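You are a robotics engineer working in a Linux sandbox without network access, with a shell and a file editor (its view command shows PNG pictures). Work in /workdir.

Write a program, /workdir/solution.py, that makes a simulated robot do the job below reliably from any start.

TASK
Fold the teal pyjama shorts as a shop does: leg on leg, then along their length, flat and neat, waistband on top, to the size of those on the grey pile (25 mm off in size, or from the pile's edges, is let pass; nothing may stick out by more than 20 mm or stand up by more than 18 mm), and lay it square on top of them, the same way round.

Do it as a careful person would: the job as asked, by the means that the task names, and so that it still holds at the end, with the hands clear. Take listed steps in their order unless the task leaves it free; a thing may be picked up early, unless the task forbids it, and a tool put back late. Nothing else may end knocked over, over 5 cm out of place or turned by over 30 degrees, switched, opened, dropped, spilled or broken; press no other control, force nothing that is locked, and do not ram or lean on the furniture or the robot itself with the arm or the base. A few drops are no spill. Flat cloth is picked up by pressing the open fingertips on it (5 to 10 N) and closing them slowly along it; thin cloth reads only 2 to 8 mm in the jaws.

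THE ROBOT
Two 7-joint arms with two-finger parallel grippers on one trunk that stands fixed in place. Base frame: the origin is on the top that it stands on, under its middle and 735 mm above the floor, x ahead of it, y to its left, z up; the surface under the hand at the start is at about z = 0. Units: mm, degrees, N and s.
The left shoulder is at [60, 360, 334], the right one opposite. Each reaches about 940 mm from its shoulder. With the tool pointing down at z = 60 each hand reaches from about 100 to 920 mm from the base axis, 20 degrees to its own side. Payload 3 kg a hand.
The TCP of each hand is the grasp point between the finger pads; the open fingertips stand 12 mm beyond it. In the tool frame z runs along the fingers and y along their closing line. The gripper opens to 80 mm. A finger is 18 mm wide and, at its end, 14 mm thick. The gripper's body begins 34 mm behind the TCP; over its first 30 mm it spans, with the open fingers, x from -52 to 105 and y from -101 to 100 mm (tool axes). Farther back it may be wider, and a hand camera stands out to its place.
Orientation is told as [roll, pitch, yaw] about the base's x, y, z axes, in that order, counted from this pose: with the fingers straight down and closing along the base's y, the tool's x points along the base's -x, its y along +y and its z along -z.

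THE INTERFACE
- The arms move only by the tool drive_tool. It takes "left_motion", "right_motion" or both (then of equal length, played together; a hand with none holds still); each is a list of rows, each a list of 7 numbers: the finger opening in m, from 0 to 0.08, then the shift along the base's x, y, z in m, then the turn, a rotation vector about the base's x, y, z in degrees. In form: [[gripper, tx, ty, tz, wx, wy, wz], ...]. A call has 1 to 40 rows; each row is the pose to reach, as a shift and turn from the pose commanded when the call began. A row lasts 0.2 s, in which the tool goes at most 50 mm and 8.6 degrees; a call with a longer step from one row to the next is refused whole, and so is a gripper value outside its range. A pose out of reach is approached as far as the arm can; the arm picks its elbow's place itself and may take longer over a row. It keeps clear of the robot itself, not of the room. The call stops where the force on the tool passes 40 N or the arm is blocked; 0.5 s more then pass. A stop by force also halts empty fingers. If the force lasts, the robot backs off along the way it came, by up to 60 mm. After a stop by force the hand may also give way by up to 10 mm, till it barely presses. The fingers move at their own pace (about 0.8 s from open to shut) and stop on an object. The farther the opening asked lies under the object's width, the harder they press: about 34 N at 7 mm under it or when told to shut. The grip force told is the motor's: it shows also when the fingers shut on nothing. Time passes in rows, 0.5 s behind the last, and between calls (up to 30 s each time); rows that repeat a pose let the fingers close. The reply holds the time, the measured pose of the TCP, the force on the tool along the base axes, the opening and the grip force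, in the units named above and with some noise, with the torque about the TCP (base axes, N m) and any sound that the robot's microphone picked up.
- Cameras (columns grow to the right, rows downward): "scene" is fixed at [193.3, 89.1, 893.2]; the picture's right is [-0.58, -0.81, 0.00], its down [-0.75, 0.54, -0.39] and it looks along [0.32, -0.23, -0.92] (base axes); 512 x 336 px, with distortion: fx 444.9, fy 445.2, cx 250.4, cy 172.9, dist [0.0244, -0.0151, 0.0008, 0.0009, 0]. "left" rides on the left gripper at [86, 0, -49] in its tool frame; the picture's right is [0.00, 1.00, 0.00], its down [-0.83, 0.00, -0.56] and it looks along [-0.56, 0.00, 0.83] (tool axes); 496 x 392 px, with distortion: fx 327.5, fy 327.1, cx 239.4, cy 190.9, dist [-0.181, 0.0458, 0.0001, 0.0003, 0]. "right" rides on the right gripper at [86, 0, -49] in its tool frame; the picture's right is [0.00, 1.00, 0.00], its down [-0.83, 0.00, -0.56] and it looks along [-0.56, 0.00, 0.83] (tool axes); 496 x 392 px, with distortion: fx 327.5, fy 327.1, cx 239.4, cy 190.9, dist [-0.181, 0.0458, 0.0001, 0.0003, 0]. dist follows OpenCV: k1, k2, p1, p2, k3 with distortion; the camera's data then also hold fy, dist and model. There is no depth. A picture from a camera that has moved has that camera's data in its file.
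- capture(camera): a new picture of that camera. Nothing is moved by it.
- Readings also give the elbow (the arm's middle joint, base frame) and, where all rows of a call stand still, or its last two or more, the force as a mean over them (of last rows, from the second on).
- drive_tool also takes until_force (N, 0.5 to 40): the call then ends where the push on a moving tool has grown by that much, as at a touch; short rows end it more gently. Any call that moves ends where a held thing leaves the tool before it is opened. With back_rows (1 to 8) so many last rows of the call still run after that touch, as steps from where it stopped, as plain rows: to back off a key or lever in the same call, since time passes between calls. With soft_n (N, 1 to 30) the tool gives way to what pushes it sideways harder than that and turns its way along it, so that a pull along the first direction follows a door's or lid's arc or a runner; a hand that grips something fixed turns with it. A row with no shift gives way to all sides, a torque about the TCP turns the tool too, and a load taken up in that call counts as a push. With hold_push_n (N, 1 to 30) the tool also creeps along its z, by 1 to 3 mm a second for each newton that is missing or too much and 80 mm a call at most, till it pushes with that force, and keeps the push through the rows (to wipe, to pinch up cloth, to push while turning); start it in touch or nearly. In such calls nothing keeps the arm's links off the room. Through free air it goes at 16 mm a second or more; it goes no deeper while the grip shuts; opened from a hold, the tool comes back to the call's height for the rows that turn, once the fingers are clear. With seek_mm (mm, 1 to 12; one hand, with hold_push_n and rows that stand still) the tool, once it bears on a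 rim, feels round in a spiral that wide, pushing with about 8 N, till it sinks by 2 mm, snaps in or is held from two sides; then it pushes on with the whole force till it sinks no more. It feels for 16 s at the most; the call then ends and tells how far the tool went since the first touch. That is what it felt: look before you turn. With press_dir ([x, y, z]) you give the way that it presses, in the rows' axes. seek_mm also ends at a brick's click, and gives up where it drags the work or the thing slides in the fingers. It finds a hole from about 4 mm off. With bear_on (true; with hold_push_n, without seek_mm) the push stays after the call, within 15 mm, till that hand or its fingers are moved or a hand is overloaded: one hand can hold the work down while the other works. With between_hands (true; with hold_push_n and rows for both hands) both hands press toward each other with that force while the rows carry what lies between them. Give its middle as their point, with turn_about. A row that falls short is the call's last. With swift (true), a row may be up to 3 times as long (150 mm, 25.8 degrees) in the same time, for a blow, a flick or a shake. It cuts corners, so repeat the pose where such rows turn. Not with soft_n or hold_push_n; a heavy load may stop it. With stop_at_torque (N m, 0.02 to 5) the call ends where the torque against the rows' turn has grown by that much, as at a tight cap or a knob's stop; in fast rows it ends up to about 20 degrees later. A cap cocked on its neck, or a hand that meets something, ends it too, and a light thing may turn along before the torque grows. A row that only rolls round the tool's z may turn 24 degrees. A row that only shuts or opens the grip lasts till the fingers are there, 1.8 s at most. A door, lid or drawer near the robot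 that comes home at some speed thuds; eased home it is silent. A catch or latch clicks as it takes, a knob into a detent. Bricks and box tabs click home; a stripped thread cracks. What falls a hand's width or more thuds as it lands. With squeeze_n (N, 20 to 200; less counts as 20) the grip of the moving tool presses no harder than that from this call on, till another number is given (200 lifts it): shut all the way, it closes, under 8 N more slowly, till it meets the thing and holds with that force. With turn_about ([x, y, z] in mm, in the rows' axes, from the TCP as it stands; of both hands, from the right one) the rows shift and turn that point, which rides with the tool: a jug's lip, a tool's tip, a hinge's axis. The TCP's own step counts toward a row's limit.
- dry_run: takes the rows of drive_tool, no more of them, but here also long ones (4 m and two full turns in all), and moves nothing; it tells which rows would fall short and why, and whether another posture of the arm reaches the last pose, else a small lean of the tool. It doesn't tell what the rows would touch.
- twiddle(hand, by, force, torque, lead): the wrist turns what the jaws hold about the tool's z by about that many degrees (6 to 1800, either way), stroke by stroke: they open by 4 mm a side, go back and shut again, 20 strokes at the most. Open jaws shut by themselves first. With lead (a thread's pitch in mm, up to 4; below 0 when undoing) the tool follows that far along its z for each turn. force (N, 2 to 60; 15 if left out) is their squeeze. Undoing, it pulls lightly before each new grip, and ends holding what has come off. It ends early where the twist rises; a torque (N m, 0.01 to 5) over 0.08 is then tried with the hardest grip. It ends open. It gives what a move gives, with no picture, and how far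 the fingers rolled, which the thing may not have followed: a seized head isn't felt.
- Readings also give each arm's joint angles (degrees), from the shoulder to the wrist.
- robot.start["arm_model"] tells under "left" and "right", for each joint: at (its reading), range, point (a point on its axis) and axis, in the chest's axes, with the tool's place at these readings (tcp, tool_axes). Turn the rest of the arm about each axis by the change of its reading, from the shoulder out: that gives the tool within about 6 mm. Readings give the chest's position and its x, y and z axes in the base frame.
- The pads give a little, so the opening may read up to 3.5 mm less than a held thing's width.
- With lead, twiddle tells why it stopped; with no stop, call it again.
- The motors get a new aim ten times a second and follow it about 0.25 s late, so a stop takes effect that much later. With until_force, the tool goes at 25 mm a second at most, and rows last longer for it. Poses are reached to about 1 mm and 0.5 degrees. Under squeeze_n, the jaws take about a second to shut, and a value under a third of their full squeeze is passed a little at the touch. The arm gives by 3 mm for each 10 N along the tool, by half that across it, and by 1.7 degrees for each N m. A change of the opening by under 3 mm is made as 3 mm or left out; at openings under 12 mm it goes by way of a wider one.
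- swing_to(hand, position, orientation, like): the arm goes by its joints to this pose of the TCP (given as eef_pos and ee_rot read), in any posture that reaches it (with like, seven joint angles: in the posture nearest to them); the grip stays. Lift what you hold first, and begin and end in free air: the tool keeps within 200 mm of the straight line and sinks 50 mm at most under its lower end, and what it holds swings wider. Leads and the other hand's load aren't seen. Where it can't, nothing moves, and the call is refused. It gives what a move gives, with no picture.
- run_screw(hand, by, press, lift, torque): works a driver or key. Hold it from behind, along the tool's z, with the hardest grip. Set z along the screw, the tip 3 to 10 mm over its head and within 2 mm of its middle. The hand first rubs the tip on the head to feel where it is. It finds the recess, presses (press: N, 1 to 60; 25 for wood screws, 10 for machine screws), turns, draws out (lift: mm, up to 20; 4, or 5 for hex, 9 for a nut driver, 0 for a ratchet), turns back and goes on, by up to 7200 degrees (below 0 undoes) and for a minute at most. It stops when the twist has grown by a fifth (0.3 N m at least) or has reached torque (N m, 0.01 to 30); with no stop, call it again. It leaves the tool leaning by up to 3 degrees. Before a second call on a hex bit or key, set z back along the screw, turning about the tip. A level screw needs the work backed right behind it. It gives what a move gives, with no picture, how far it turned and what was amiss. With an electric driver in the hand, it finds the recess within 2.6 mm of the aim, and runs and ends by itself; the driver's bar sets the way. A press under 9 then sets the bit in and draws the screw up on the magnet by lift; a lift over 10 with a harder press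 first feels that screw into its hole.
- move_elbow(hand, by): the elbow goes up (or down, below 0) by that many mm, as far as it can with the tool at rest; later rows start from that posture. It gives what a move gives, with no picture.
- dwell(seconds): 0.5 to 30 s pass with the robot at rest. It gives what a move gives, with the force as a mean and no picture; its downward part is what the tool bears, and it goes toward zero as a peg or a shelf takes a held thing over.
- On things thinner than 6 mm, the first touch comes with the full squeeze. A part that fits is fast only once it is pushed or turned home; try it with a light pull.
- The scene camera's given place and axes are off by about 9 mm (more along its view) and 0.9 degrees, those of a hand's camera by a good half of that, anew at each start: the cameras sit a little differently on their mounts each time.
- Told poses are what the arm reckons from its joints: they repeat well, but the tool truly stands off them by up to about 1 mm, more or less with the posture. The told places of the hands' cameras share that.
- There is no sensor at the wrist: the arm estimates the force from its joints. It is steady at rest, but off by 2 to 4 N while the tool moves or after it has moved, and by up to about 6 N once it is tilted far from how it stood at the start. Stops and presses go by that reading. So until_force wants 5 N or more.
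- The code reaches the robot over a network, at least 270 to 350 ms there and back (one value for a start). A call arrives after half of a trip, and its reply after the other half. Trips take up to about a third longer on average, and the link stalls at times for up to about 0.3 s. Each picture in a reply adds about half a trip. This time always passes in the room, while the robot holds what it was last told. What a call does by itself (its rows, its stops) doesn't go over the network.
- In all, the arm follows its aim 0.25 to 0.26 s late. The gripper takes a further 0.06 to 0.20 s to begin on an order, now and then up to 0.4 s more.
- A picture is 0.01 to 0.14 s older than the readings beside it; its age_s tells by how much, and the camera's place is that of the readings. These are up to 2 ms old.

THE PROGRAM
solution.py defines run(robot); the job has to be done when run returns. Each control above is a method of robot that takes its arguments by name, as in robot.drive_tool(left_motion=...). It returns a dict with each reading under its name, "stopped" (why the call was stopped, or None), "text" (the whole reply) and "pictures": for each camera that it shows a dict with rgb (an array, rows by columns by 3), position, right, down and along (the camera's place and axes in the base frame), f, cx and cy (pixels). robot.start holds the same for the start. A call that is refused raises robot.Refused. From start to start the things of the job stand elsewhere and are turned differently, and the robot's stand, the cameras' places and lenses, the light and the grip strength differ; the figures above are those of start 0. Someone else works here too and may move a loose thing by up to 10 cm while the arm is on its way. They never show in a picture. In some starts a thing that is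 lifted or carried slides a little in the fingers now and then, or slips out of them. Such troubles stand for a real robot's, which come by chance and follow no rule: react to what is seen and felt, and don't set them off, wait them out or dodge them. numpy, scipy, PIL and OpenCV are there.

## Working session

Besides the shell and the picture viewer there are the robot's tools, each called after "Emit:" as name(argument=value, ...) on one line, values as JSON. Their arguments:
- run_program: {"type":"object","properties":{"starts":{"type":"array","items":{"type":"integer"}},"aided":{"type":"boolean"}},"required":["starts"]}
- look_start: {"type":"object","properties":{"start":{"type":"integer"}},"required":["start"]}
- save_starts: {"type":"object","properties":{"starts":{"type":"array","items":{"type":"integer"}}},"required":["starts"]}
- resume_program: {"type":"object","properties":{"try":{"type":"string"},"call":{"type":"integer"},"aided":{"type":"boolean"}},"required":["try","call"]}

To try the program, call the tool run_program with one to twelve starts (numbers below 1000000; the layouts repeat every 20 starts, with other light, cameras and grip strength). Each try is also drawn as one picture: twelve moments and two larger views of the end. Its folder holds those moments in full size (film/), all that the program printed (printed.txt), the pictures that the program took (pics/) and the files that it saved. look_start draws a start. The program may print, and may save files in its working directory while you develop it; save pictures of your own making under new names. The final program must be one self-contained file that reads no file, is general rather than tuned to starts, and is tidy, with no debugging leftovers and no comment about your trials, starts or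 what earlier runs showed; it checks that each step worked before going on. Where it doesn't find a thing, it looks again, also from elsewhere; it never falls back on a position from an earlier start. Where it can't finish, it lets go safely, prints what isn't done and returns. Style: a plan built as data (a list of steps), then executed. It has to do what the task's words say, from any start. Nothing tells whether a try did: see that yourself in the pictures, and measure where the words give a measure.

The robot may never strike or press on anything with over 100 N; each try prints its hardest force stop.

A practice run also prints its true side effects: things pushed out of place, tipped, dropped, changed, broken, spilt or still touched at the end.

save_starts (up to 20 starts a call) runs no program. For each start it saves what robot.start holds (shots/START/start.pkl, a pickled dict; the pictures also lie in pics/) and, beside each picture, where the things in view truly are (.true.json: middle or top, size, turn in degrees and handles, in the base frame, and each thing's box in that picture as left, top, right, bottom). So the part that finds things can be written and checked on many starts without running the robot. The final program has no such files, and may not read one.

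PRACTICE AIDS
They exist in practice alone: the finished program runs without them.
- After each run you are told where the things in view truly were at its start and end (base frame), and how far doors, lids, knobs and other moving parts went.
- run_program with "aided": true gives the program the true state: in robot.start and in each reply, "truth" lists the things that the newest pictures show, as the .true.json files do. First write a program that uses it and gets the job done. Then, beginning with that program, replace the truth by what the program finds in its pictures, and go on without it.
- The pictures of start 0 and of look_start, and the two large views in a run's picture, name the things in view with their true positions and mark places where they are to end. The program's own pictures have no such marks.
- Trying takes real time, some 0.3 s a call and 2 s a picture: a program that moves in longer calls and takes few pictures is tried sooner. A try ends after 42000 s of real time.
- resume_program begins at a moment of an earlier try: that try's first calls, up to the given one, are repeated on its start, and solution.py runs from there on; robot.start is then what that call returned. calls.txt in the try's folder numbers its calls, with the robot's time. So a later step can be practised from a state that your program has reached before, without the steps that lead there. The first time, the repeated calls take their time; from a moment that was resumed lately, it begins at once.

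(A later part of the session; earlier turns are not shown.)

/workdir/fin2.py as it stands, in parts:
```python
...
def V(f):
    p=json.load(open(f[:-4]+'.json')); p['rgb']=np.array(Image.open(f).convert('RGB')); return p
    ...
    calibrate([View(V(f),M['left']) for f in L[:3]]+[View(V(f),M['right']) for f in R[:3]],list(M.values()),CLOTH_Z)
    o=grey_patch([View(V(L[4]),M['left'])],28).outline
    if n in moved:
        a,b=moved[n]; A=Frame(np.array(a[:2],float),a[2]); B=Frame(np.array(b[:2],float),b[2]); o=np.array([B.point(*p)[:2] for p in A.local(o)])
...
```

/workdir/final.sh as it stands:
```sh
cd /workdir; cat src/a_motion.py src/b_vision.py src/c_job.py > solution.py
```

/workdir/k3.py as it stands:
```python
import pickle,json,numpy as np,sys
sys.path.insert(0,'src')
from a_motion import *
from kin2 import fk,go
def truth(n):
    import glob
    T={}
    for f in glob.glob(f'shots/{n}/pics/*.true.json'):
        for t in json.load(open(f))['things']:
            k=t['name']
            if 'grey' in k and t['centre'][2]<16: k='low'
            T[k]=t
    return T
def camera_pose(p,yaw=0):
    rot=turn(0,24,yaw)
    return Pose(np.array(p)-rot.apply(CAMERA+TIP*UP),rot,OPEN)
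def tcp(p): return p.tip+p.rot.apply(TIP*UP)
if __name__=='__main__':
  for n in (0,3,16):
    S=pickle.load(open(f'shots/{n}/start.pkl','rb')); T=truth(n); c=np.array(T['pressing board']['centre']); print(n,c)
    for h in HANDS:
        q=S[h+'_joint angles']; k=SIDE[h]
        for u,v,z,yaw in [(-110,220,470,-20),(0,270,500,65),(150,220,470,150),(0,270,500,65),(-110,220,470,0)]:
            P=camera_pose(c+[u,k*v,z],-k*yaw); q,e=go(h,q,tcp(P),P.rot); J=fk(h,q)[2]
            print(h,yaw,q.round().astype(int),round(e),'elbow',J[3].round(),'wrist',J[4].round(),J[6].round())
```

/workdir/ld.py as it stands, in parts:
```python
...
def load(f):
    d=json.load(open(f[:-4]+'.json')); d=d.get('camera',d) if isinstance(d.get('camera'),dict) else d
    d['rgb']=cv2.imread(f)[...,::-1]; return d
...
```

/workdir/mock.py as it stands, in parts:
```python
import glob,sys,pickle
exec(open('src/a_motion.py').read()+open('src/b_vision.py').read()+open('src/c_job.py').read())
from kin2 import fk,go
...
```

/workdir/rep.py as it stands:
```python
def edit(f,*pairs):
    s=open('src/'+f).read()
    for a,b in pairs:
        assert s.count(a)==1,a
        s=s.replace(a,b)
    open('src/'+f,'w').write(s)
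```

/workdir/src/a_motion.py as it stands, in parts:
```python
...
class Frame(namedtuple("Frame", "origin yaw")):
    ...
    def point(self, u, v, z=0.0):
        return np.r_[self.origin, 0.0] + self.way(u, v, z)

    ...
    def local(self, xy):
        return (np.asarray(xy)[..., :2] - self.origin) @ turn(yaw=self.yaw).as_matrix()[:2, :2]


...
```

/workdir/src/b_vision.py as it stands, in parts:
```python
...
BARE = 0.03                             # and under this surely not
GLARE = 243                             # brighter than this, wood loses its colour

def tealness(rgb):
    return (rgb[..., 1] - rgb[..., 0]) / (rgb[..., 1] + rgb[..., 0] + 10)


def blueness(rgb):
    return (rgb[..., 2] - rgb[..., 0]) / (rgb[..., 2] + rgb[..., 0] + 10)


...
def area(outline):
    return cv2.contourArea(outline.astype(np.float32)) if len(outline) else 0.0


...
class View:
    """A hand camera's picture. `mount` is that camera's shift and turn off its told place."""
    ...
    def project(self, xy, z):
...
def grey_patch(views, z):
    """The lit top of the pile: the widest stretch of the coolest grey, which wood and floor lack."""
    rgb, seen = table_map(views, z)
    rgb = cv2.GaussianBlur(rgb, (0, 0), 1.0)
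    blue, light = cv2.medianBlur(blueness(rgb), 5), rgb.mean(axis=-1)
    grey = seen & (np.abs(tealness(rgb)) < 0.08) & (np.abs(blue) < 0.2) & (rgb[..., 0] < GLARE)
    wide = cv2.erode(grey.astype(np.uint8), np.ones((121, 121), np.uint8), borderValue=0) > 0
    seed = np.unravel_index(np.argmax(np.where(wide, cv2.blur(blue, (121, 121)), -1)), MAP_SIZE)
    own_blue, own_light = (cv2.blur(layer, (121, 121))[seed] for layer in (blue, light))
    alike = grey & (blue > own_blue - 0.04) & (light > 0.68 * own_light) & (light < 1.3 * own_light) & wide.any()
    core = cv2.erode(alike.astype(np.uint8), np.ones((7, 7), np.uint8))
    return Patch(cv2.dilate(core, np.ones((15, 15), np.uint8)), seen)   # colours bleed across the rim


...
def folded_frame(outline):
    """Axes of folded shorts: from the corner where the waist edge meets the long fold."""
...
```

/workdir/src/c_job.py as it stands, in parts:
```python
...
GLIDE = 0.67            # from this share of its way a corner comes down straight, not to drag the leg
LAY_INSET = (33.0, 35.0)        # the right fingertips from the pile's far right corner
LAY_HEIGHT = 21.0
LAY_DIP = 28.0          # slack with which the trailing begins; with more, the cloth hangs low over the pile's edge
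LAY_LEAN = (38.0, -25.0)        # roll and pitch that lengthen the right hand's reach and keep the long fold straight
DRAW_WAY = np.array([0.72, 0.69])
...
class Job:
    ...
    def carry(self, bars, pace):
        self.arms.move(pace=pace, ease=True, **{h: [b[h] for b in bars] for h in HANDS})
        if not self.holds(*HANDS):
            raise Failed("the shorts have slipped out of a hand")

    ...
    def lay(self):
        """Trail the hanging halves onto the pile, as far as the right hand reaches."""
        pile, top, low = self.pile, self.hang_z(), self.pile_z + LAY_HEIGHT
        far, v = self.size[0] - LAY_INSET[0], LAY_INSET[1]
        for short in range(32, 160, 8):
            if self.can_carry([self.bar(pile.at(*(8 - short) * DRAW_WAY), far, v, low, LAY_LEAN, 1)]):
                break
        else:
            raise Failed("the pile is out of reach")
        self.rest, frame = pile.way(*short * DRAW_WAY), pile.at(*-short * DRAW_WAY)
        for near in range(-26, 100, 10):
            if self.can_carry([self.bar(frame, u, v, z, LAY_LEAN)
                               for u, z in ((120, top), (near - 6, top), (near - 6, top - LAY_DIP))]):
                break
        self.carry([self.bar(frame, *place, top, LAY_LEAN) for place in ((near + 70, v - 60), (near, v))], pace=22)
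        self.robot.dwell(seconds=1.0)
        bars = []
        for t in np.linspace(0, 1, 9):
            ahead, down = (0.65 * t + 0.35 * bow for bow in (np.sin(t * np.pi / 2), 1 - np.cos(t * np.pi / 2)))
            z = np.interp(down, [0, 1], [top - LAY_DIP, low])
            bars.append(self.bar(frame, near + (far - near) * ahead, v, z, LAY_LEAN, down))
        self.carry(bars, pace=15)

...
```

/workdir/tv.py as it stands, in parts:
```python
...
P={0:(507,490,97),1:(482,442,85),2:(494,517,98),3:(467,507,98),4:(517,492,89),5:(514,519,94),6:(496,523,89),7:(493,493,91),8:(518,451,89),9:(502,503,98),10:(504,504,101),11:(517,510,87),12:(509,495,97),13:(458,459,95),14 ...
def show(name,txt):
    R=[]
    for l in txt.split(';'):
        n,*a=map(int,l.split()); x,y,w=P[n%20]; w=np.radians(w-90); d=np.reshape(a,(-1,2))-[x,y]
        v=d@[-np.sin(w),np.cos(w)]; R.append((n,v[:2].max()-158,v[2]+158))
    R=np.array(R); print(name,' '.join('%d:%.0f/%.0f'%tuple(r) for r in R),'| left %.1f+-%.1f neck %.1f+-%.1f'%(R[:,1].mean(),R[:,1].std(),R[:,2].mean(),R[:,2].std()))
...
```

```bash
cd /workdir && python3 - <<'E'
from rep import edit
edit('c_job.py',
('''LAY_DIP = 28.0          # slack with which the trailing begins; with more, the cloth hangs low over the pile's edge
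''','''LAY_DIP = 40.0          # the hands sink this far before trailing, so that the hems land early and stay spread
'''),
('LAY_INSET = (33.0, 35.0)','LAY_INSET = (33.0, 38.0)'),
('self.carry(bars, pace=15)','self.carry(bars, pace=14)'))
E
sh final.sh; python3 mock.py "[14]" | tail -6; diff solution.py src/solution_061.py
```

```text
lay             | l err 0 ey 575 lim j4 19 j6 56 | r err 0 ey 347 lim j2 17 j6 0
draw_home       | l err 9 ey 567 lim j3 0 j6 87 | r err 0 ey 292 lim j2 19 j6 1
check_laid      | l err 0 ey 405 lim j6 64 j6 115
pat_edges       | l err 0 ey 534 lim j4 13 j6 10
check_flat      | l err 0 ey 397 lim j4 19 j6 26 | r err 0 ey 292 lim j2 35 j6 14
check_square    | l err 0 ey 472 lim j4 26 j6 47
410c410
< LAY_INSET = (33.0, 38.0)        # the right fingertips from the pile's far right corner
---
> LAY_INSET = (33.0, 35.0)        # the right fingertips from the pile's far right corner
412d411
< LAY_DIP = 40.0          # the hands sink this far before trailing, so that the hems land early and stay spread
814c813
<                                for u, z in ((120, top), (near - 6, top), (near - 6, top - LAY_DIP))]):
---
>                                for u, z in ((120, top), (near - 6, top), (near - 6, top - 40))]):
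821c820
<             z = np.interp(down, [0, 1], [top - LAY_DIP, low])
---
>             z = np.interp(down, [0, 1], [top - 40, low])
823c822
<         self.carry(bars, pace=14)
---
>         self.carry(bars, pace=22)
```

Emit:
run_program(starts=[163,165,166,167,170,172,173,174,175,176,177,178])

```text
start 163: the program ran to its end; ended at 329 s after 187 calls; force stops 0; side effects: none; picture: runs/072_start163/film.png
truly, at the start (base frame, mm): teal pyjama shorts middle [416.0, -34.0, 10.0], its own corners (two of the hem, then the upper outer ends) [[656.0, -350.0, 13.0], [652.0, 284.0, 13.0], [173.0, 163.0, 14.0], [176.0, -231.0, 18.0]], the middle of its top edge [174.0, -36.0, 9.0], 100% lying open; pressing board middle [414.0, -34.0, 4.0], turned 90.0 degrees; folded grey shorts middle [467.0, 507.0, 24.0], turned 98.0 degrees; folded grey shorts middle [473.0, 504.0, 8.0], turned 96.0 degrees
truly, at the end (base frame, mm): teal pyjama shorts middle [477.0, 492.0, 40.0], its own corners (two of the hem, then the upper outer ends) [[400.0, 642.0, 33.0], [380.0, 650.0, 44.0], [318.0, 519.0, 32.0], [326.0, 537.0, 38.0]], the middle of its top edge [348.0, 342.0, 46.0], 33% lying open; pressing board middle [414.0, -34.0, 4.0], turned 90.0 degrees; folded grey shorts middle [467.0, 507.0, 24.0], turned 98.0 degrees; folded grey shorts middle [473.0, 504.0, 8.0], turned 96.0 degrees
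The highest place stands up by 7 mm.
Off the pile's near, right, far and left edge: -7, 7, 6, -3 mm. Off its length and width: 13, -9 mm. Sticking out: 16 mm.
The shorts lie folded on the pile.

start 165: the program ran to its end; ended at 327 s after 186 calls; force stops 0; side effects: none; picture: runs/072_start165/film.png
truly, at the start (base frame, mm): teal pyjama shorts middle [468.0, -31.0, 10.0], its own corners (two of the hem, then the upper outer ends) [[708.0, -347.0, 13.0], [704.0, 287.0, 13.0], [226.0, 166.0, 14.0], [228.0, -227.0, 18.0]], the middle of its top edge [226.0, -32.0, 9.0], 100% lying open; folded grey shorts middle [514.0, 519.0, 24.0], turned 94.0 degrees; pressing board middle [466.0, -31.0, 4.0], turned 90.0 degrees; folded grey shorts middle [521.0, 519.0, 8.0], turned 92.0 degrees
truly, at the end (base frame, mm): teal pyjama shorts middle [533.0, 503.0, 40.0], its own corners (two of the hem, then the upper outer ends) [[461.0, 675.0, 39.0], [442.0, 665.0, 39.0], [380.0, 537.0, 34.0], [381.0, 549.0, 42.0]], the middle of its top edge [402.0, 353.0, 45.0], 32% lying open; pressing board middle [466.0, -31.0, 4.0], turned 90.0 degrees; folded grey shorts middle [514.0, 519.0, 24.0], turned 94.0 degrees; folded grey shorts middle [521.0, 519.0, 8.0], turned 92.0 degrees
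The highest place stands up by 5 mm.
Off the pile's near, right, far and left edge: 5, -0, 7, 6 mm. Off its length and width: 3, 6 mm. Sticking out: 12 mm.
The shorts lie folded on the pile.

start 166: the program ran to its end; ended at 330 s after 192 calls; force stops 0; side effects: none; picture: runs/072_start166/film.png
truly, at the start (base frame, mm): teal pyjama shorts middle [462.0, -20.0, 10.0], its own corners (two of the hem, then the upper outer ends) [[700.0, -337.0, 13.0], [700.0, 297.0, 13.0], [220.0, 178.0, 14.0], [221.0, -215.0, 18.0]], the middle of its top edge [220.0, -20.0, 9.0], 100% lying open; pressing board middle [460.0, -20.0, 4.0], turned 90.0 degrees; folded grey shorts middle [496.0, 523.0, 24.0], turned 89.0 degrees; folded grey shorts middle [504.0, 523.0, 8.0], turned 87.0 degrees
truly, at the end (base frame, mm): teal pyjama shorts middle [511.0, 508.0, 40.0], its own corners (two of the hem, then the upper outer ends) [[457.0, 682.0, 33.0], [436.0, 679.0, 38.0], [364.0, 562.0, 33.0], [364.0, 575.0, 44.0]], the middle of its top edge [361.0, 377.0, 45.0], 32% lying open; pressing board middle [460.0, -20.0, 4.0], turned 90.0 degrees; folded grey shorts middle [496.0, 523.0, 24.0], turned 89.0 degrees; folded grey shorts middle [504.0, 523.0, 8.0], turned 87.0 degrees
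The highest place stands up by 6 mm.
Off the pile's near, right, far and left edge: 1, 6, 7, 3 mm. Off its length and width: 6, -3 mm. Sticking out: 13 mm.
The shorts lie folded on the pile.

start 167: the program ran to its end; ended at 325 s after 187 calls; force stops 0; side effects: none; picture: runs/072_start167/film.png
truly, at the start (base frame, mm): teal pyjama shorts middle [422.0, -32.0, 10.0], its own corners (two of the hem, then the upper outer ends) [[659.0, -350.0, 13.0], [662.0, 285.0, 13.0], [182.0, 168.0, 14.0], [181.0, -226.0, 18.0]], the middle of its top edge [181.0, -31.0, 9.0], 100% lying open; folded grey shorts middle [493.0, 493.0, 24.0], turned 91.0 degrees; pressing board middle [421.0, -32.0, 4.0], turned 90.0 degrees; folded grey shorts middle [501.0, 496.0, 8.0], turned 89.0 degrees
truly, at the end (base frame, mm): teal pyjama shorts middle [508.0, 477.0, 40.0], its own corners (two of the hem, then the upper outer ends) [[447.0, 647.0, 33.0], [429.0, 645.0, 39.0], [359.0, 526.0, 33.0], [358.0, 537.0, 47.0]], the middle of its top edge [362.0, 341.0, 45.0], 32% lying open; pressing board middle [421.0, -32.0, 4.0], turned 90.0 degrees; folded grey shorts middle [493.0, 493.0, 24.0], turned 91.0 degrees; folded grey shorts middle [501.0, 496.0, 8.0], turned 89.0 degrees
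The highest place stands up by 7 mm.
Off the pile's near, right, far and left edge: 1, 7, 6, 2 mm. Off its length and width: 5, -5 mm. Sticking out: 12 mm.
The shorts lie folded on the pile.

start 170: the program ran to its end; ended at 306 s after 188 calls; force stops 1, the hardest at 40 N; side effects: none; picture: runs/072_start170/film.png
truly, at the start (base frame, mm): teal pyjama shorts middle [469.0, -49.0, 10.0], its own corners (two of the hem, then the upper outer ends) [[707.0, -367.0, 13.0], [708.0, 268.0, 13.0], [228.0, 150.0, 14.0], [228.0, -243.0, 18.0]], the middle of its top edge [227.0, -48.0, 9.0], 100% lying open; pressing board middle [467.0, -49.0, 4.0], turned 90.0 degrees; folded grey shorts middle [504.0, 504.0, 24.0], turned 101.0 degrees; folded grey shorts middle [510.0, 500.0, 8.0], turned 98.0 degrees
truly, at the end (base frame, mm): teal pyjama shorts middle [518.0, 489.0, 40.0], its own corners (two of the hem, then the upper outer ends) [[434.0, 630.0, 33.0], [414.0, 644.0, 42.0], [355.0, 508.0, 34.0], [365.0, 529.0, 40.0]], the middle of its top edge [394.0, 333.0, 48.0], 33% lying open; pressing board middle [467.0, -49.0, 4.0], turned 90.0 degrees; folded grey shorts middle [504.0, 504.0, 24.0], turned 101.0 degrees; folded grey shorts middle [510.0, 500.0, 8.0], turned 98.0 degrees
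The highest place stands up by 12 mm.
Off the pile's near, right, far and left edge: -7, 7, 7, 0 mm. Off its length and width: 14, -7 mm. Sticking out: 13 mm.
The shorts lie folded on the pile.

start 172: the program ran to its end; ended at 310 s after 184 calls; force stops 0; side effects: none; picture: runs/072_start172/film.png
truly, at the start (base frame, mm): teal pyjama shorts middle [452.0, -59.0, 10.0], its own corners (two of the hem, then the upper outer ends) [[688.0, -378.0, 13.0], [692.0, 256.0, 13.0], [212.0, 141.0, 14.0], [210.0, -252.0, 18.0]], the middle of its top edge [210.0, -58.0, 9.0], 100% lying open; pressing board middle [450.0, -59.0, 4.0], turned 90.0 degrees; folded grey shorts middle [509.0, 495.0, 24.0], turned 97.0 degrees; folded grey shorts middle [515.0, 493.0, 8.0], turned 95.0 degrees
truly, at the end (base frame, mm): teal pyjama shorts middle [528.0, 480.0, 41.0], its own corners (two of the hem, then the upper outer ends) [[449.0, 644.0, 34.0], [429.0, 635.0, 36.0], [372.0, 511.0, 34.0], [374.0, 519.0, 44.0]], the middle of its top edge [402.0, 324.0, 45.0], 32% lying open; pressing board middle [450.0, -59.0, 4.0], turned 90.0 degrees; folded grey shorts middle [509.0, 495.0, 24.0], turned 97.0 degrees; folded grey shorts middle [515.0, 493.0, 8.0], turned 95.0 degrees
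The highest place stands up by 11 mm.
Off the pile's near, right, far and left edge: 3, 2, 7, 3 mm. Off its length and width: 4, 1 mm. Sticking out: 12 mm.
The shorts lie folded on the pile.

start 173: the program ran to its end; ended at 365 s after 204 calls; force stops 0; side effects: none; picture: runs/072_start173/film.png
truly, at the start (base frame, mm): teal pyjama shorts middle [444.0, -90.0, 10.0], its own corners (two of the hem, then the upper outer ends) [[706.0, -388.0, 13.0], [658.0, 245.0, 13.0], [189.0, 90.0, 14.0], [219.0, -302.0, 18.0]], the middle of its top edge [203.0, -108.0, 9.0], 100% lying open; pressing board middle [443.0, -90.0, 4.0], turned 94.0 degrees; folded grey shorts middle [458.0, 459.0, 24.0], turned 95.0 degrees; folded grey shorts middle [465.0, 458.0, 8.0], turned 93.0 degrees
truly, at the end (base frame, mm): teal pyjama shorts middle [475.0, 444.0, 40.0], its own corners (two of the hem, then the upper outer ends) [[399.0, 613.0, 35.0], [378.0, 599.0, 39.0], [319.0, 484.0, 34.0], [322.0, 489.0, 43.0]], the middle of its top edge [341.0, 294.0, 44.0], 32% lying open; pressing board middle [443.0, -90.0, 4.0], turned 94.0 degrees; folded grey shorts middle [458.0, 459.0, 24.0], turned 95.0 degrees; folded grey shorts middle [465.0, 458.0, 8.0], turned 93.0 degrees
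The highest place stands up by 8 mm.
Off the pile's near, right, far and left edge: 2, 1, 6, 5 mm. Off its length and width: 4, 4 mm. Sticking out: 13 mm.
The shorts lie folded on the pile.

start 174: the program ran to its end; ended at 310 s after 187 calls; force stops 0; side effects: none; picture: runs/072_start174/film.png
truly, at the start (base frame, mm): teal pyjama shorts middle [443.0, -54.0, 10.0], its own corners (two of the hem, then the upper outer ends) [[661.0, -386.0, 13.0], [700.0, 248.0, 13.0], [214.0, 159.0, 14.0], [190.0, -234.0, 18.0]], the middle of its top edge [201.0, -39.0, 9.0], 100% lying open; pressing board middle [441.0, -54.0, 4.0], turned 86.0 degrees; folded grey shorts middle [532.0, 526.0, 24.0], turned 92.0 degrees; folded grey shorts middle [540.0, 527.0, 8.0], turned 90.0 degrees
truly, at the end (base frame, mm): teal pyjama shorts middle [552.0, 509.0, 40.0], its own corners (two of the hem, then the upper outer ends) [[479.0, 681.0, 34.0], [462.0, 665.0, 39.0], [399.0, 549.0, 34.0], [400.0, 562.0, 42.0]], the middle of its top edge [417.0, 365.0, 45.0], 32% lying open; pressing board middle [441.0, -54.0, 4.0], turned 86.0 degrees; folded grey shorts middle [533.0, 526.0, 24.0], turned 92.0 degrees; folded grey shorts middle [540.0, 527.0, 8.0], turned 90.0 degrees
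The highest place stands up by 8 mm.
Off the pile's near, right, far and left edge: 4, -2, 7, 4 mm. Off its length and width: 2, 6 mm. Sticking out: 14 mm.
The shorts lie folded on the pile.

start 175: the program ran to its end; ended at 308 s after 186 calls; force stops 0; side effects: none; picture: runs/072_start175/film.png
truly, at the start (base frame, mm): teal pyjama shorts middle [424.0, -37.0, 10.0], its own corners (two of the hem, then the upper outer ends) [[662.0, -354.0, 13.0], [662.0, 280.0, 13.0], [182.0, 161.0, 14.0], [183.0, -232.0, 18.0]], the middle of its top edge [182.0, -37.0, 9.0], 100% lying open; pressing board middle [422.0, -37.0, 4.0], turned 90.0 degrees; folded grey shorts middle [483.0, 513.0, 24.0], turned 94.0 degrees; folded grey shorts middle [490.0, 513.0, 8.0], turned 92.0 degrees
truly, at the end (base frame, mm): teal pyjama shorts middle [505.0, 496.0, 40.0], its own corners (two of the hem, then the upper outer ends) [[435.0, 645.0, 33.0], [403.0, 651.0, 41.0], [345.0, 546.0, 34.0], [349.0, 540.0, 47.0]], the middle of its top edge [360.0, 349.0, 39.0], 32% lying open; pressing board middle [422.0, -37.0, 4.0], turned 90.0 degrees; folded grey shorts middle [483.0, 513.0, 24.0], turned 94.0 degrees; folded grey shorts middle [490.0, 513.0, 8.0], turned 92.0 degrees
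The highest place stands up by 5 mm.
Off the pile's near, right, far and left edge: 2, 6, 16, -11 mm. Off its length and width: 14, -17 mm. Sticking out: 16 mm.
The shorts lie folded on the pile.

start 176: the program ran to its end; ended at 338 s after 194 calls; force stops 0; side effects: none; picture: runs/072_start176/film.png
truly, at the start (base frame, mm): teal pyjama shorts middle [453.0, -169.0, 10.0], its own corners (two of the hem, then the upper outer ends) [[705.0, -476.0, 13.0], [677.0, 158.0, 13.0], [203.0, 18.0, 14.0], [221.0, -375.0, 18.0]], the middle of its top edge [212.0, -180.0, 9.0], 100% lying open; pressing board middle [451.0, -169.0, 4.0], turned 93.0 degrees; folded grey shorts middle [456.0, 402.0, 24.0], turned 86.0 degrees; folded grey shorts middle [464.0, 397.0, 8.0], turned 83.0 degrees
truly, at the end (base frame, mm): teal pyjama shorts middle [469.0, 388.0, 40.0], its own corners (two of the hem, then the upper outer ends) [[431.0, 561.0, 33.0], [415.0, 567.0, 38.0], [329.0, 455.0, 33.0], [332.0, 469.0, 44.0]], the middle of its top edge [307.0, 274.0, 45.0], 32% lying open; pressing board middle [451.0, -169.0, 4.0], turned 93.0 degrees; folded grey shorts middle [456.0, 402.0, 24.0], turned 86.0 degrees; folded grey shorts middle [464.0, 397.0, 8.0], turned 83.0 degrees
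The highest place stands up by 5 mm.
Off the pile's near, right, far and left edge: -1, 10, 11, 9 mm. Off its length and width: 13, -1 mm. Sticking out: 20 mm.
Stopped: the shorts don't match the pile's edges. Not done: make sure that they lie square.

start 177: the program ran to its end; ended at 304 s after 183 calls; force stops 0; side effects: none; picture: runs/072_start177/film.png
truly, at the start (base frame, mm): teal pyjama shorts middle [453.0, -67.0, 10.0], its own corners (two of the hem, then the upper outer ends) [[672.0, -398.0, 13.0], [708.0, 236.0, 13.0], [223.0, 145.0, 14.0], [201.0, -248.0, 18.0]], the middle of its top edge [211.0, -54.0, 9.0], 100% lying open; pressing board middle [451.0, -67.0, 4.0], turned 87.0 degrees; folded grey shorts middle [490.0, 498.0, 24.0], turned 100.0 degrees; folded grey shorts middle [496.0, 494.0, 8.0], turned 97.0 degrees
truly, at the end (base frame, mm): teal pyjama shorts middle [507.0, 484.0, 40.0], its own corners (two of the hem, then the upper outer ends) [[423.0, 641.0, 34.0], [403.0, 641.0, 35.0], [351.0, 510.0, 33.0], [353.0, 524.0, 44.0]], the middle of its top edge [383.0, 329.0, 44.0], 32% lying open; pressing board middle [451.0, -67.0, 4.0], turned 87.0 degrees; folded grey shorts middle [490.0, 498.0, 24.0], turned 100.0 degrees; folded grey shorts middle [496.0, 494.0, 8.0], turned 97.0 degrees
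The highest place stands up by 6 mm.
Off the pile's near, right, far and left edge: 1, 7, 8, 3 mm. Off its length and width: 8, -4 mm. Sticking out: 13 mm.
The shorts lie folded on the pile.

start 178: the program ran to its end; ended at 324 s after 183 calls; force stops 0; side effects: none; picture: runs/072_start178/film.png
truly, at the start (base frame, mm): teal pyjama shorts middle [448.0, -61.0, 10.0], its own corners (two of the hem, then the upper outer ends) [[668.0, -391.0, 13.0], [704.0, 243.0, 13.0], [218.0, 151.0, 14.0], [197.0, -242.0, 18.0]], the middle of its top edge [207.0, -47.0, 9.0], 100% lying open; folded grey shorts middle [448.0, 497.0, 24.0], turned 95.0 degrees; folded grey shorts middle [455.0, 496.0, 8.0], turned 92.0 degrees; pressing board middle [446.0, -61.0, 4.0], turned 87.0 degrees
truly, at the end (base frame, mm): teal pyjama shorts middle [462.0, 483.0, 40.0], its own corners (two of the hem, then the upper outer ends) [[393.0, 648.0, 33.0], [371.0, 648.0, 38.0], [302.0, 518.0, 33.0], [312.0, 537.0, 39.0]], the middle of its top edge [322.0, 341.0, 51.0], 33% lying open; pressing board middle [446.0, -61.0, 4.0], turned 87.0 degrees; folded grey shorts middle [448.0, 497.0, 24.0], turned 95.0 degrees; folded grey shorts middle [455.0, 496.0, 8.0], turned 92.0 degrees
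The highest place stands up by 6 mm.
Off the pile's near, right, far and left edge: -4, 9, 9, 3 mm. Off its length and width: 13, -6 mm. Sticking out: 15 mm.
The shorts lie folded on the pile.
```

```bash
cd /workdir && cp solution.py src/solution_072.py; python3 fin2.py 072 "{174:((532,526,92),(533,526,92))}"; python3 -c "
from tv import show
show('072','163 400 642 380 650 348 342;165 461 675 442 665 402 353;166 457 682 436 679 361 377;167 447 647 429 645 362 341;170 434 630 414 644 394 333;172 449 644 429 635 402 324;173 399 613 378 599 341 294;174 479 681 462 665 417 365;175 435 645 403 651 360 349;176 431 561 415 567 307 274;177 423 641 403 641 383 329;178 393 648 371 648 322 341')"
```

```text
163 size [278. 313.] edges [-6.  8.] [ 7. -1.] dsize [12. -9.] out 16 yaw 1.2
165 size [276. 314.] edges [6. 2.] [9. 6.] dsize [3. 4.] out 12 yaw 1.4
166 size [276. 314.] edges [1. 9.] [9. 4.] dsize [ 8. -5.] out 13 yaw -0.9
167 size [277. 311.] edges [1. 8.] [7. 3.] dsize [ 6. -6.] out 12 yaw -1.0
170 size [278. 313.] edges [-6.  8.] [ 7. -0.] dsize [14. -8.] out 14 yaw 1.3
172 size [277. 312.] edges [4. 2.] [9. 2.] dsize [4. 0.] out 12 yaw 0.6
072 163:-4/11 165:1/0 166:0/10 167:-3/8 170:-3/11 172:-3/1 173:1/4 174:-1/1 175:-15/3 176:4/20 177:-2/10 178:-1/14 | left -2.2+-4.4 neck 7.8+-5.7Traceback (most recent call last):
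  File "/workdir/fin2.py", line 17, in <module>
    F=folded_frame(o); o=F.local(o); size=o.max(0)
  File "<string>", line 378, in folded_frame
    return umr_minimum(a, axis, None, out, keepdims, initial, where)
ValueError: zero-size array to reduction operation minimum which has no identity
```

View /workdir/pics/m.png

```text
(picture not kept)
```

View /workdir/pics/m2.png

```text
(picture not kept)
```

```bash
cd /workdir && python3 - <<'E'
s=open('fin2.py').read()
s=s.replace("    o=grey_patch([View(V(L[4]),M['left'])],28).outline\n","""    for f in [L[4],L[3]]+L[5:]:
        p=grey_patch([View(V(f),M['left'])],28); o=p.outline
        if p.whole and 70000<area(o)<85000: break
        print('  skip',f,p.found,p.whole,area(o))
""")
open('fin2.py','w').write(s)
E
python3 fin2.py 072 "{174:((532,526,92),(533,526,92))}" | tail -12; ls runs/072_start173/pics | grep png | tr '\n' ' '
python3 - <<'E'
import cv2,glob,numpy as np
L=sorted(glob.glob('/workdir/runs/072_start173/pics/*_left.png'))[4:]
I=[cv2.putText(cv2.resize(cv2.imread(f),None,fx=.5,fy=.5),f[-12:-9],(4,16),0,.55,(255,0,0),2) for f in L]
while len(I)%5: I.append(I[0]*0)
cv2.imwrite('/workdir/pics/m3.png',np.vstack([np.hstack(I[i:i+5]) for i in range(0,len(I),5)]))
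E
```

```text
  skip runs/072_start173/pics/029_left.png False False 0.0
  skip runs/072_start173/pics/033_left.png False False 0.0
  skip runs/072_start173/pics/036_left.png False False 0.0
  skip runs/072_start173/pics/050_left.png False False 0.0
  skip runs/072_start173/pics/072_left.png False False 0.0
  skip runs/072_start173/pics/116_left.png False False 0.0
  skip runs/072_start173/pics/120_left.png False False 0.0
  skip runs/072_start173/pics/123_left.png False False 0.0
  skip runs/072_start173/pics/129_left.png False False 0.0
  skip runs/072_start173/pics/143_left.png False False 0.0
  skip runs/072_start173/pics/161_left.png False False 0.0
  skip runs/072_start173/pics/240_left.png False False 0.0
000_left.png 000_right.png 000_scene.png 002_left.png 003_right.png 006_left.png 007_right.png 009_left.png 010_right.png 014_left.png 018_left.png 022_left.png 025_left.png 029_left.png 033_left.png 036_left.png 049_right.png 050_left.png 072_left.png 073_right.png 113_right.png 116_left.png 120_left.png 123_left.png 129_left.png 130_right.png 143_left.png 161_left.png 233_right.png 235_right.png 240_left.png Traceback (most recent call last):
  File "/workdir/fin2.py", line 20, in <module>
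    F=folded_frame(o); o=F.local(o); size=o.max(0)
  File "<string>", line 378, in folded_frame
    return umr_minimum(a, axis, None, out, keepdims, initial, where)
ValueError: zero-size array to reduction operation minimum which has no identity
```

View /workdir/pics/m.png

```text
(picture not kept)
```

View /workdir/pics/m3.png

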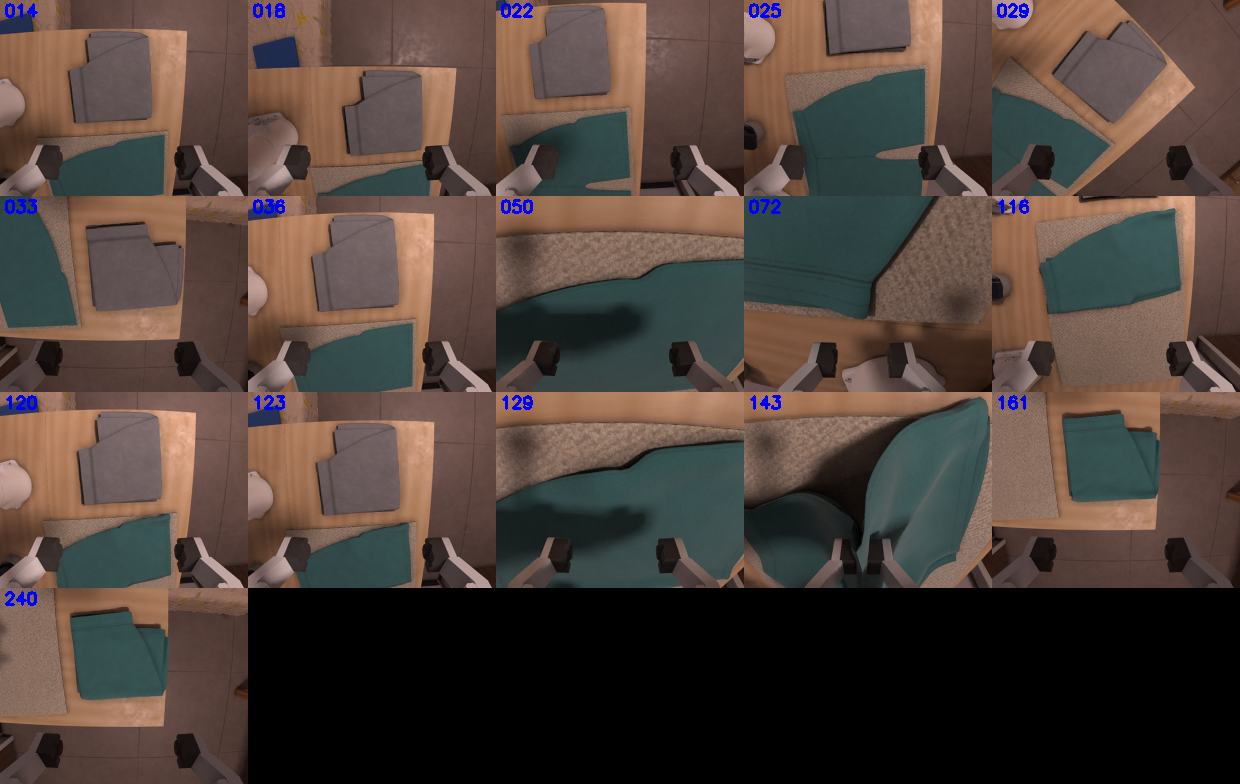

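```bash
cd /workdir && cat > col.py <<'E'
import glob,sys,json,os
exec(open('src/a_motion.py').read()+open('src/b_vision.py').read())
from tv import P
from k3 import truth
def V(f):
    p=json.load(open(f[:-4]+'.json')); p['rgb']=cv2.imread(f)[...,::-1]; return p
def samp(v,c,z):
    xy=np.array(c)+np.moveaxis(np.indices((40,40)),0,-1)-20.
    return cv2.remap(v.rgb,v.project(xy,z).astype('f4'),None,cv2.INTER_NEAREST)
D=[d for d in sorted(glob.glob('runs/0[4-9]*')) if len(glob.glob(d+'/pics/*_left.png'))>5 and os.path.exists(d+'/pics/002_left.png') and os.path.exists(d+'/pics/003_right.png')]
D=list({int(d.split('start')[1]):d for d in D}.items())
if __name__=='__main__':
  R=[]
  for n,d in D:
    L=sorted(glob.glob(d+'/pics/*_left.png'))[1:]; Rr=sorted(glob.glob(d+'/pics/*_right.png'))[1:]
    g=samp(View(V(L[3]),np.zeros(6)),P[n%20][:2],32); c=np.array(truth(n%20)['teal pyjama shorts']['centre'][:2])
    tl=samp(View(V(L[1]),np.zeros(6)),c+[0,130],10); tr=samp(View(V(Rr[1]),np.zeros(6)),c-[0,130],10)
    R.append((n,tealness(g).mean(),tealness(g).std(),blueness(g).mean(),g.mean(),tealness(tl).mean(),tealness(tl).std(),tealness(tr).mean(),tealness(tr).std()))
  R=np.array(R); np.set_printoptions(precision=3,suppress=True,linewidth=150); print(len(R)); print(np.percentile(R,[0,5,50,95,100],axis=0)); print(R.std(0))
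  print(R[np.argsort(R[:,1])[:5]]); print(R[np.argsort(R[:,7])[:3]]); print(R[np.argsort(-R[:,1])[:3]])
E
python3 col.py
```

```text
95
[[ 40.     -0.077   0.001  -0.084  38.28    0.187   0.002   0.193   0.002]
 [ 47.4    -0.049   0.002  -0.05   96.238   0.208   0.002   0.21    0.002]
 [100.     -0.022   0.002   0.003 113.416   0.237   0.004   0.236   0.004]
 [173.3     0.007   0.004   0.06  142.401   0.27    0.008   0.265   0.007]
 [178.      0.027   0.008   0.086 157.911   0.287   0.013   0.284   0.009]]
[36.368  0.018  0.001  0.035 15.965  0.018  0.002  0.018  0.001]
[[173.     -0.077   0.002  -0.074  90.368   0.187   0.004   0.245   0.005]
 [ 97.     -0.062   0.003  -0.084 132.698   0.196   0.006   0.217   0.004]
 [129.     -0.057   0.002  -0.079 140.692   0.198   0.002   0.226   0.004]
 [ 41.     -0.051   0.003  -0.072 124.618   0.206   0.005   0.228   0.004]
 [110.     -0.05    0.002  -0.057 101.563   0.208   0.003   0.249   0.003]]
[[ 71.     -0.038   0.002  -0.03  109.214   0.225   0.003   0.193   0.004]
 [ 76.     -0.048   0.003  -0.046 107.897   0.209   0.006   0.194   0.003]
 [101.     -0.042   0.002  -0.045  94.087   0.223   0.003   0.206   0.004]]
[[124.      0.027   0.004   0.086 108.743   0.282   0.007   0.263   0.007]
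 [ 46.      0.025   0.002   0.081 129.532   0.287   0.003   0.253   0.004]
 [ 80.      0.02    0.003   0.086 104.025   0.283   0.005   0.264   0.007]]
```

```bash
cd /workdir && python3 - <<'E'
from rep import edit
edit('b_vision.py',
('''    grey = seen & (np.abs(tealness(rgb)) < 0.08) & (np.abs(blue) < 0.2) & (rgb[..., 0] < GLARE)
''','''    grey = seen & (RUDDY < teal) & (teal < 0.08) & (np.abs(blue) < 0.2) & (rgb[..., 0] < GLARE)
'''),
('''    blue, light = cv2.medianBlur(blueness(rgb), 5), rgb.mean(axis=-1)
''','''    teal, blue, light = tealness(rgb), cv2.medianBlur(blueness(rgb), 5), rgb.mean(axis=-1)
'''),
('''GLARE = 243 ''','''RUDDY = -0.125                          # under this is too red for grey, even with a colour cast
GLARE = 243 '''))
edit('c_job.py',('LAY_INSET = (33.0, 38.0)','LAY_INSET = (33.0, 35.0)'))
E
sh final.sh; cat > col2.py <<'E'
from col import *
from multiprocessing import Pool
def f(a):
    n,d=a; L=sorted(glob.glob(d+'/pics/*_left.png'))[1:]; out=[]
    for gain in ((1,1,1),(1.06,.97,.97),(.94,1.03,1.03)):
        pic=V(L[3]); pic['rgb']=np.clip(pic['rgb']*np.array(gain),0,255) if gain[0]>=1 else np.where(pic['rgb']>=250,pic['rgb'],np.clip(pic['rgb']*np.array(gain),0,255))
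        p=grey_patch([View(pic,np.zeros(6))],28)
        if not p.whole: out.append((0,0,0,0,0)); continue
        F=folded_frame(p.outline); s=F.local(p.outline).max(0); out.append((*s,*(F.point(*s/2)[:2]-P[n%20][:2]),F.yaw+90-P[n%20][2]))
    return n,np.array(out)
R=Pool(4).map(f,D); np.set_printoptions(precision=1,suppress=True)
for k in range(3):
    A=np.array([r[1][k] for r in R]); bad=np.abs(A-[277,312,0,0,0]).max(1)>18
    print(k,A[~bad].mean(0),A[~bad].std(0),[(R[i][0],A[i]) for i in np.where(bad)[0]])
E
python3 col2.py; python3 fin2.py 072 "{174:((532,526,92),(533,526,92))}" | tail -7
```

```text
0 [275.6 310.4   0.3  -3.6  -0.7] [3.5 4.1 4.3 4.2 0.4] [(41, array([0., 0., 0., 0., 0.])), (56, array([0., 0., 0., 0., 0.])), (61, array([0., 0., 0., 0., 0.])), (76, array([0., 0., 0., 0., 0.])), (81, array([0., 0., 0., 0., 0.])), (96, array([0., 0., 0., 0., 0.])), (101, array([0., 0., 0., 0., 0.])), (116, array([0., 0., 0., 0., 0.])), (121, array([0., 0., 0., 0., 0.])), (176, array([0., 0., 0., 0., 0.]))]
1 [275.6 310.4   0.3  -3.7  -0.7] [3.5 4.2 4.3 4.2 0.4] [(41, array([0., 0., 0., 0., 0.])), (56, array([0., 0., 0., 0., 0.])), (61, array([0., 0., 0., 0., 0.])), (76, array([0., 0., 0., 0., 0.])), (81, array([0., 0., 0., 0., 0.])), (96, array([0., 0., 0., 0., 0.])), (101, array([0., 0., 0., 0., 0.])), (116, array([0., 0., 0., 0., 0.])), (121, array([0., 0., 0., 0., 0.])), (176, array([0., 0., 0., 0., 0.]))]
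2 [275.6 310.4   0.3  -3.6  -0.7] [3.5 4.  4.3 4.2 0.4] [(41, array([0., 0., 0., 0., 0.])), (56, array([0., 0., 0., 0., 0.])), (61, array([0., 0., 0., 0., 0.])), (76, array([0., 0., 0., 0., 0.])), (81, array([0., 0., 0., 0., 0.])), (96, array([0., 0., 0., 0., 0.])), (101, array([0., 0., 0., 0., 0.])), (116, array([0., 0., 0., 0., 0.])), (121, array([0., 0., 0., 0., 0.])), (176, array([0., 0., 0., 0., 0.]))]
  skip runs/072_start173/pics/018_left.png True False 48028.0
173 size [276. 311.] edges [3. 4.] [5. 3.] dsize [ 2. -1.] out 11 yaw 0.2
174 size [276. 314.] edges [3. 1.] [5. 4.] dsize [2. 3.] out 15 yaw 2.6
175 size [277. 312.] edges [2. 7.] [ 16. -11.] dsize [ 14. -18.] out 16 yaw -0.6
176 size [276. 309.] edges [-2.  9.] [12.  9.] dsize [14.  0.] out 20 yaw -2.1
177 size [277. 313.] edges [1. 7.] [9. 3.] dsize [ 8. -4.] out 13 yaw -0.8
178 size [276. 311.] edges [-5.  9.] [10.  2.] dsize [14. -7.] out 16 yaw 1.7
```

View /workdir/pics/m.png

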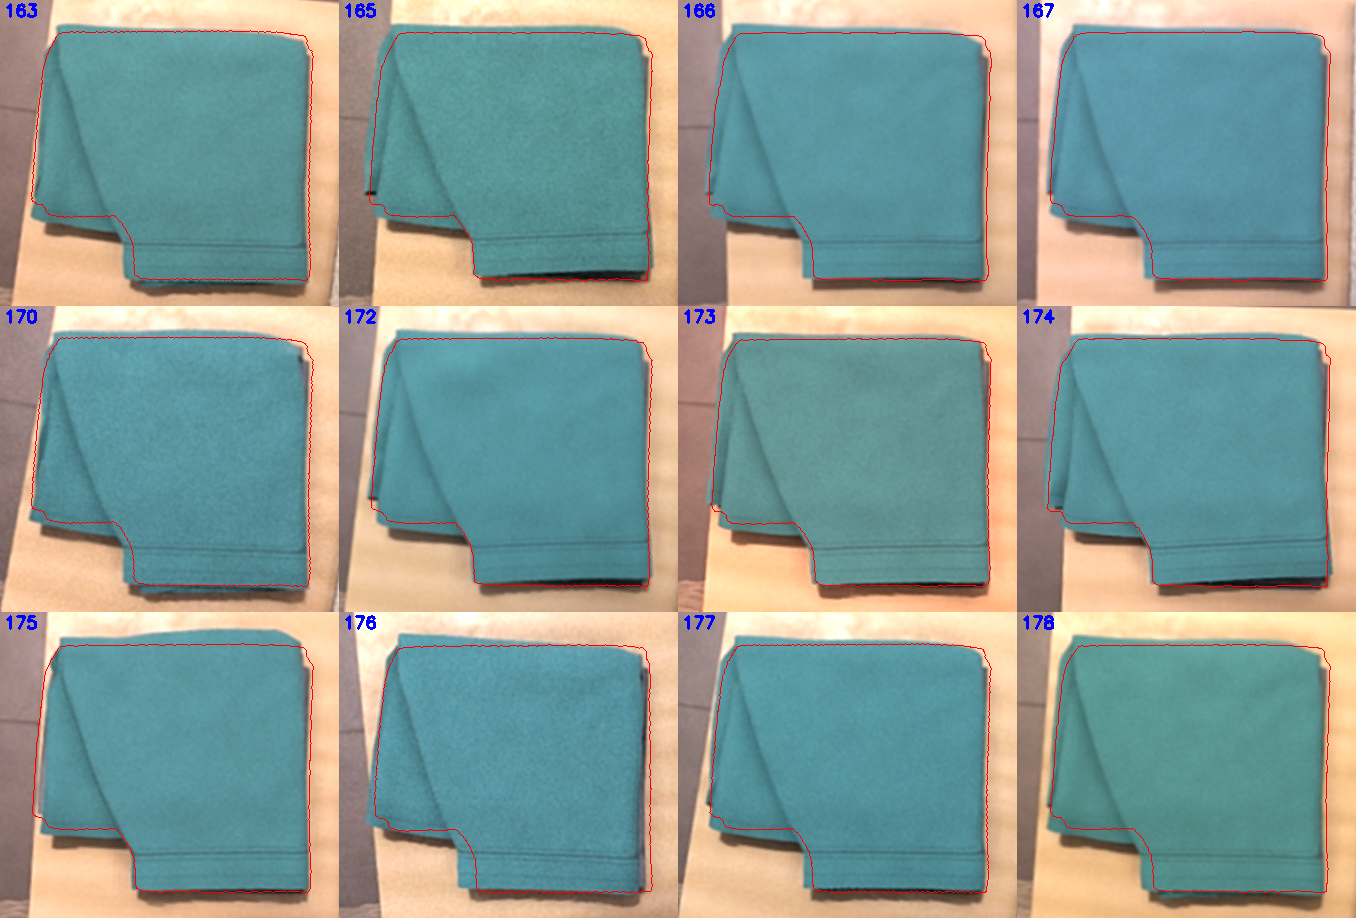

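```bash
cd /workdir && sh final.sh; python3 mock.py "[0]" | tail -2; diff solution.py src/solution_072.py; awk 'length>120' solution.py
```

```text
check_flat      | l err 0 ey 474 lim j4 13 j6 27 | r err 0 ey 282 lim j2 43 j6 20
check_square    | l err 0 ey 467 lim j4 20 j6 53
205d204
< RUDDY = -0.125                          # under this is too red for grey, even with a colour cast
332,333c331,332
<     teal, blue, light = tealness(rgb), cv2.medianBlur(blueness(rgb), 5), rgb.mean(axis=-1)
<     grey = seen & (RUDDY < teal) & (teal < 0.08) & (np.abs(blue) < 0.2) & (rgb[..., 0] < GLARE)
---
>     blue, light = cv2.medianBlur(blueness(rgb), 5), rgb.mean(axis=-1)
>     grey = seen & (np.abs(tealness(rgb)) < 0.08) & (np.abs(blue) < 0.2) & (rgb[..., 0] < GLARE)
411c410
< LAY_INSET = (33.0, 35.0)        # the right fingertips from the pile's far right corner
---
> LAY_INSET = (33.0, 38.0)        # the right fingertips from the pile's far right corner
```

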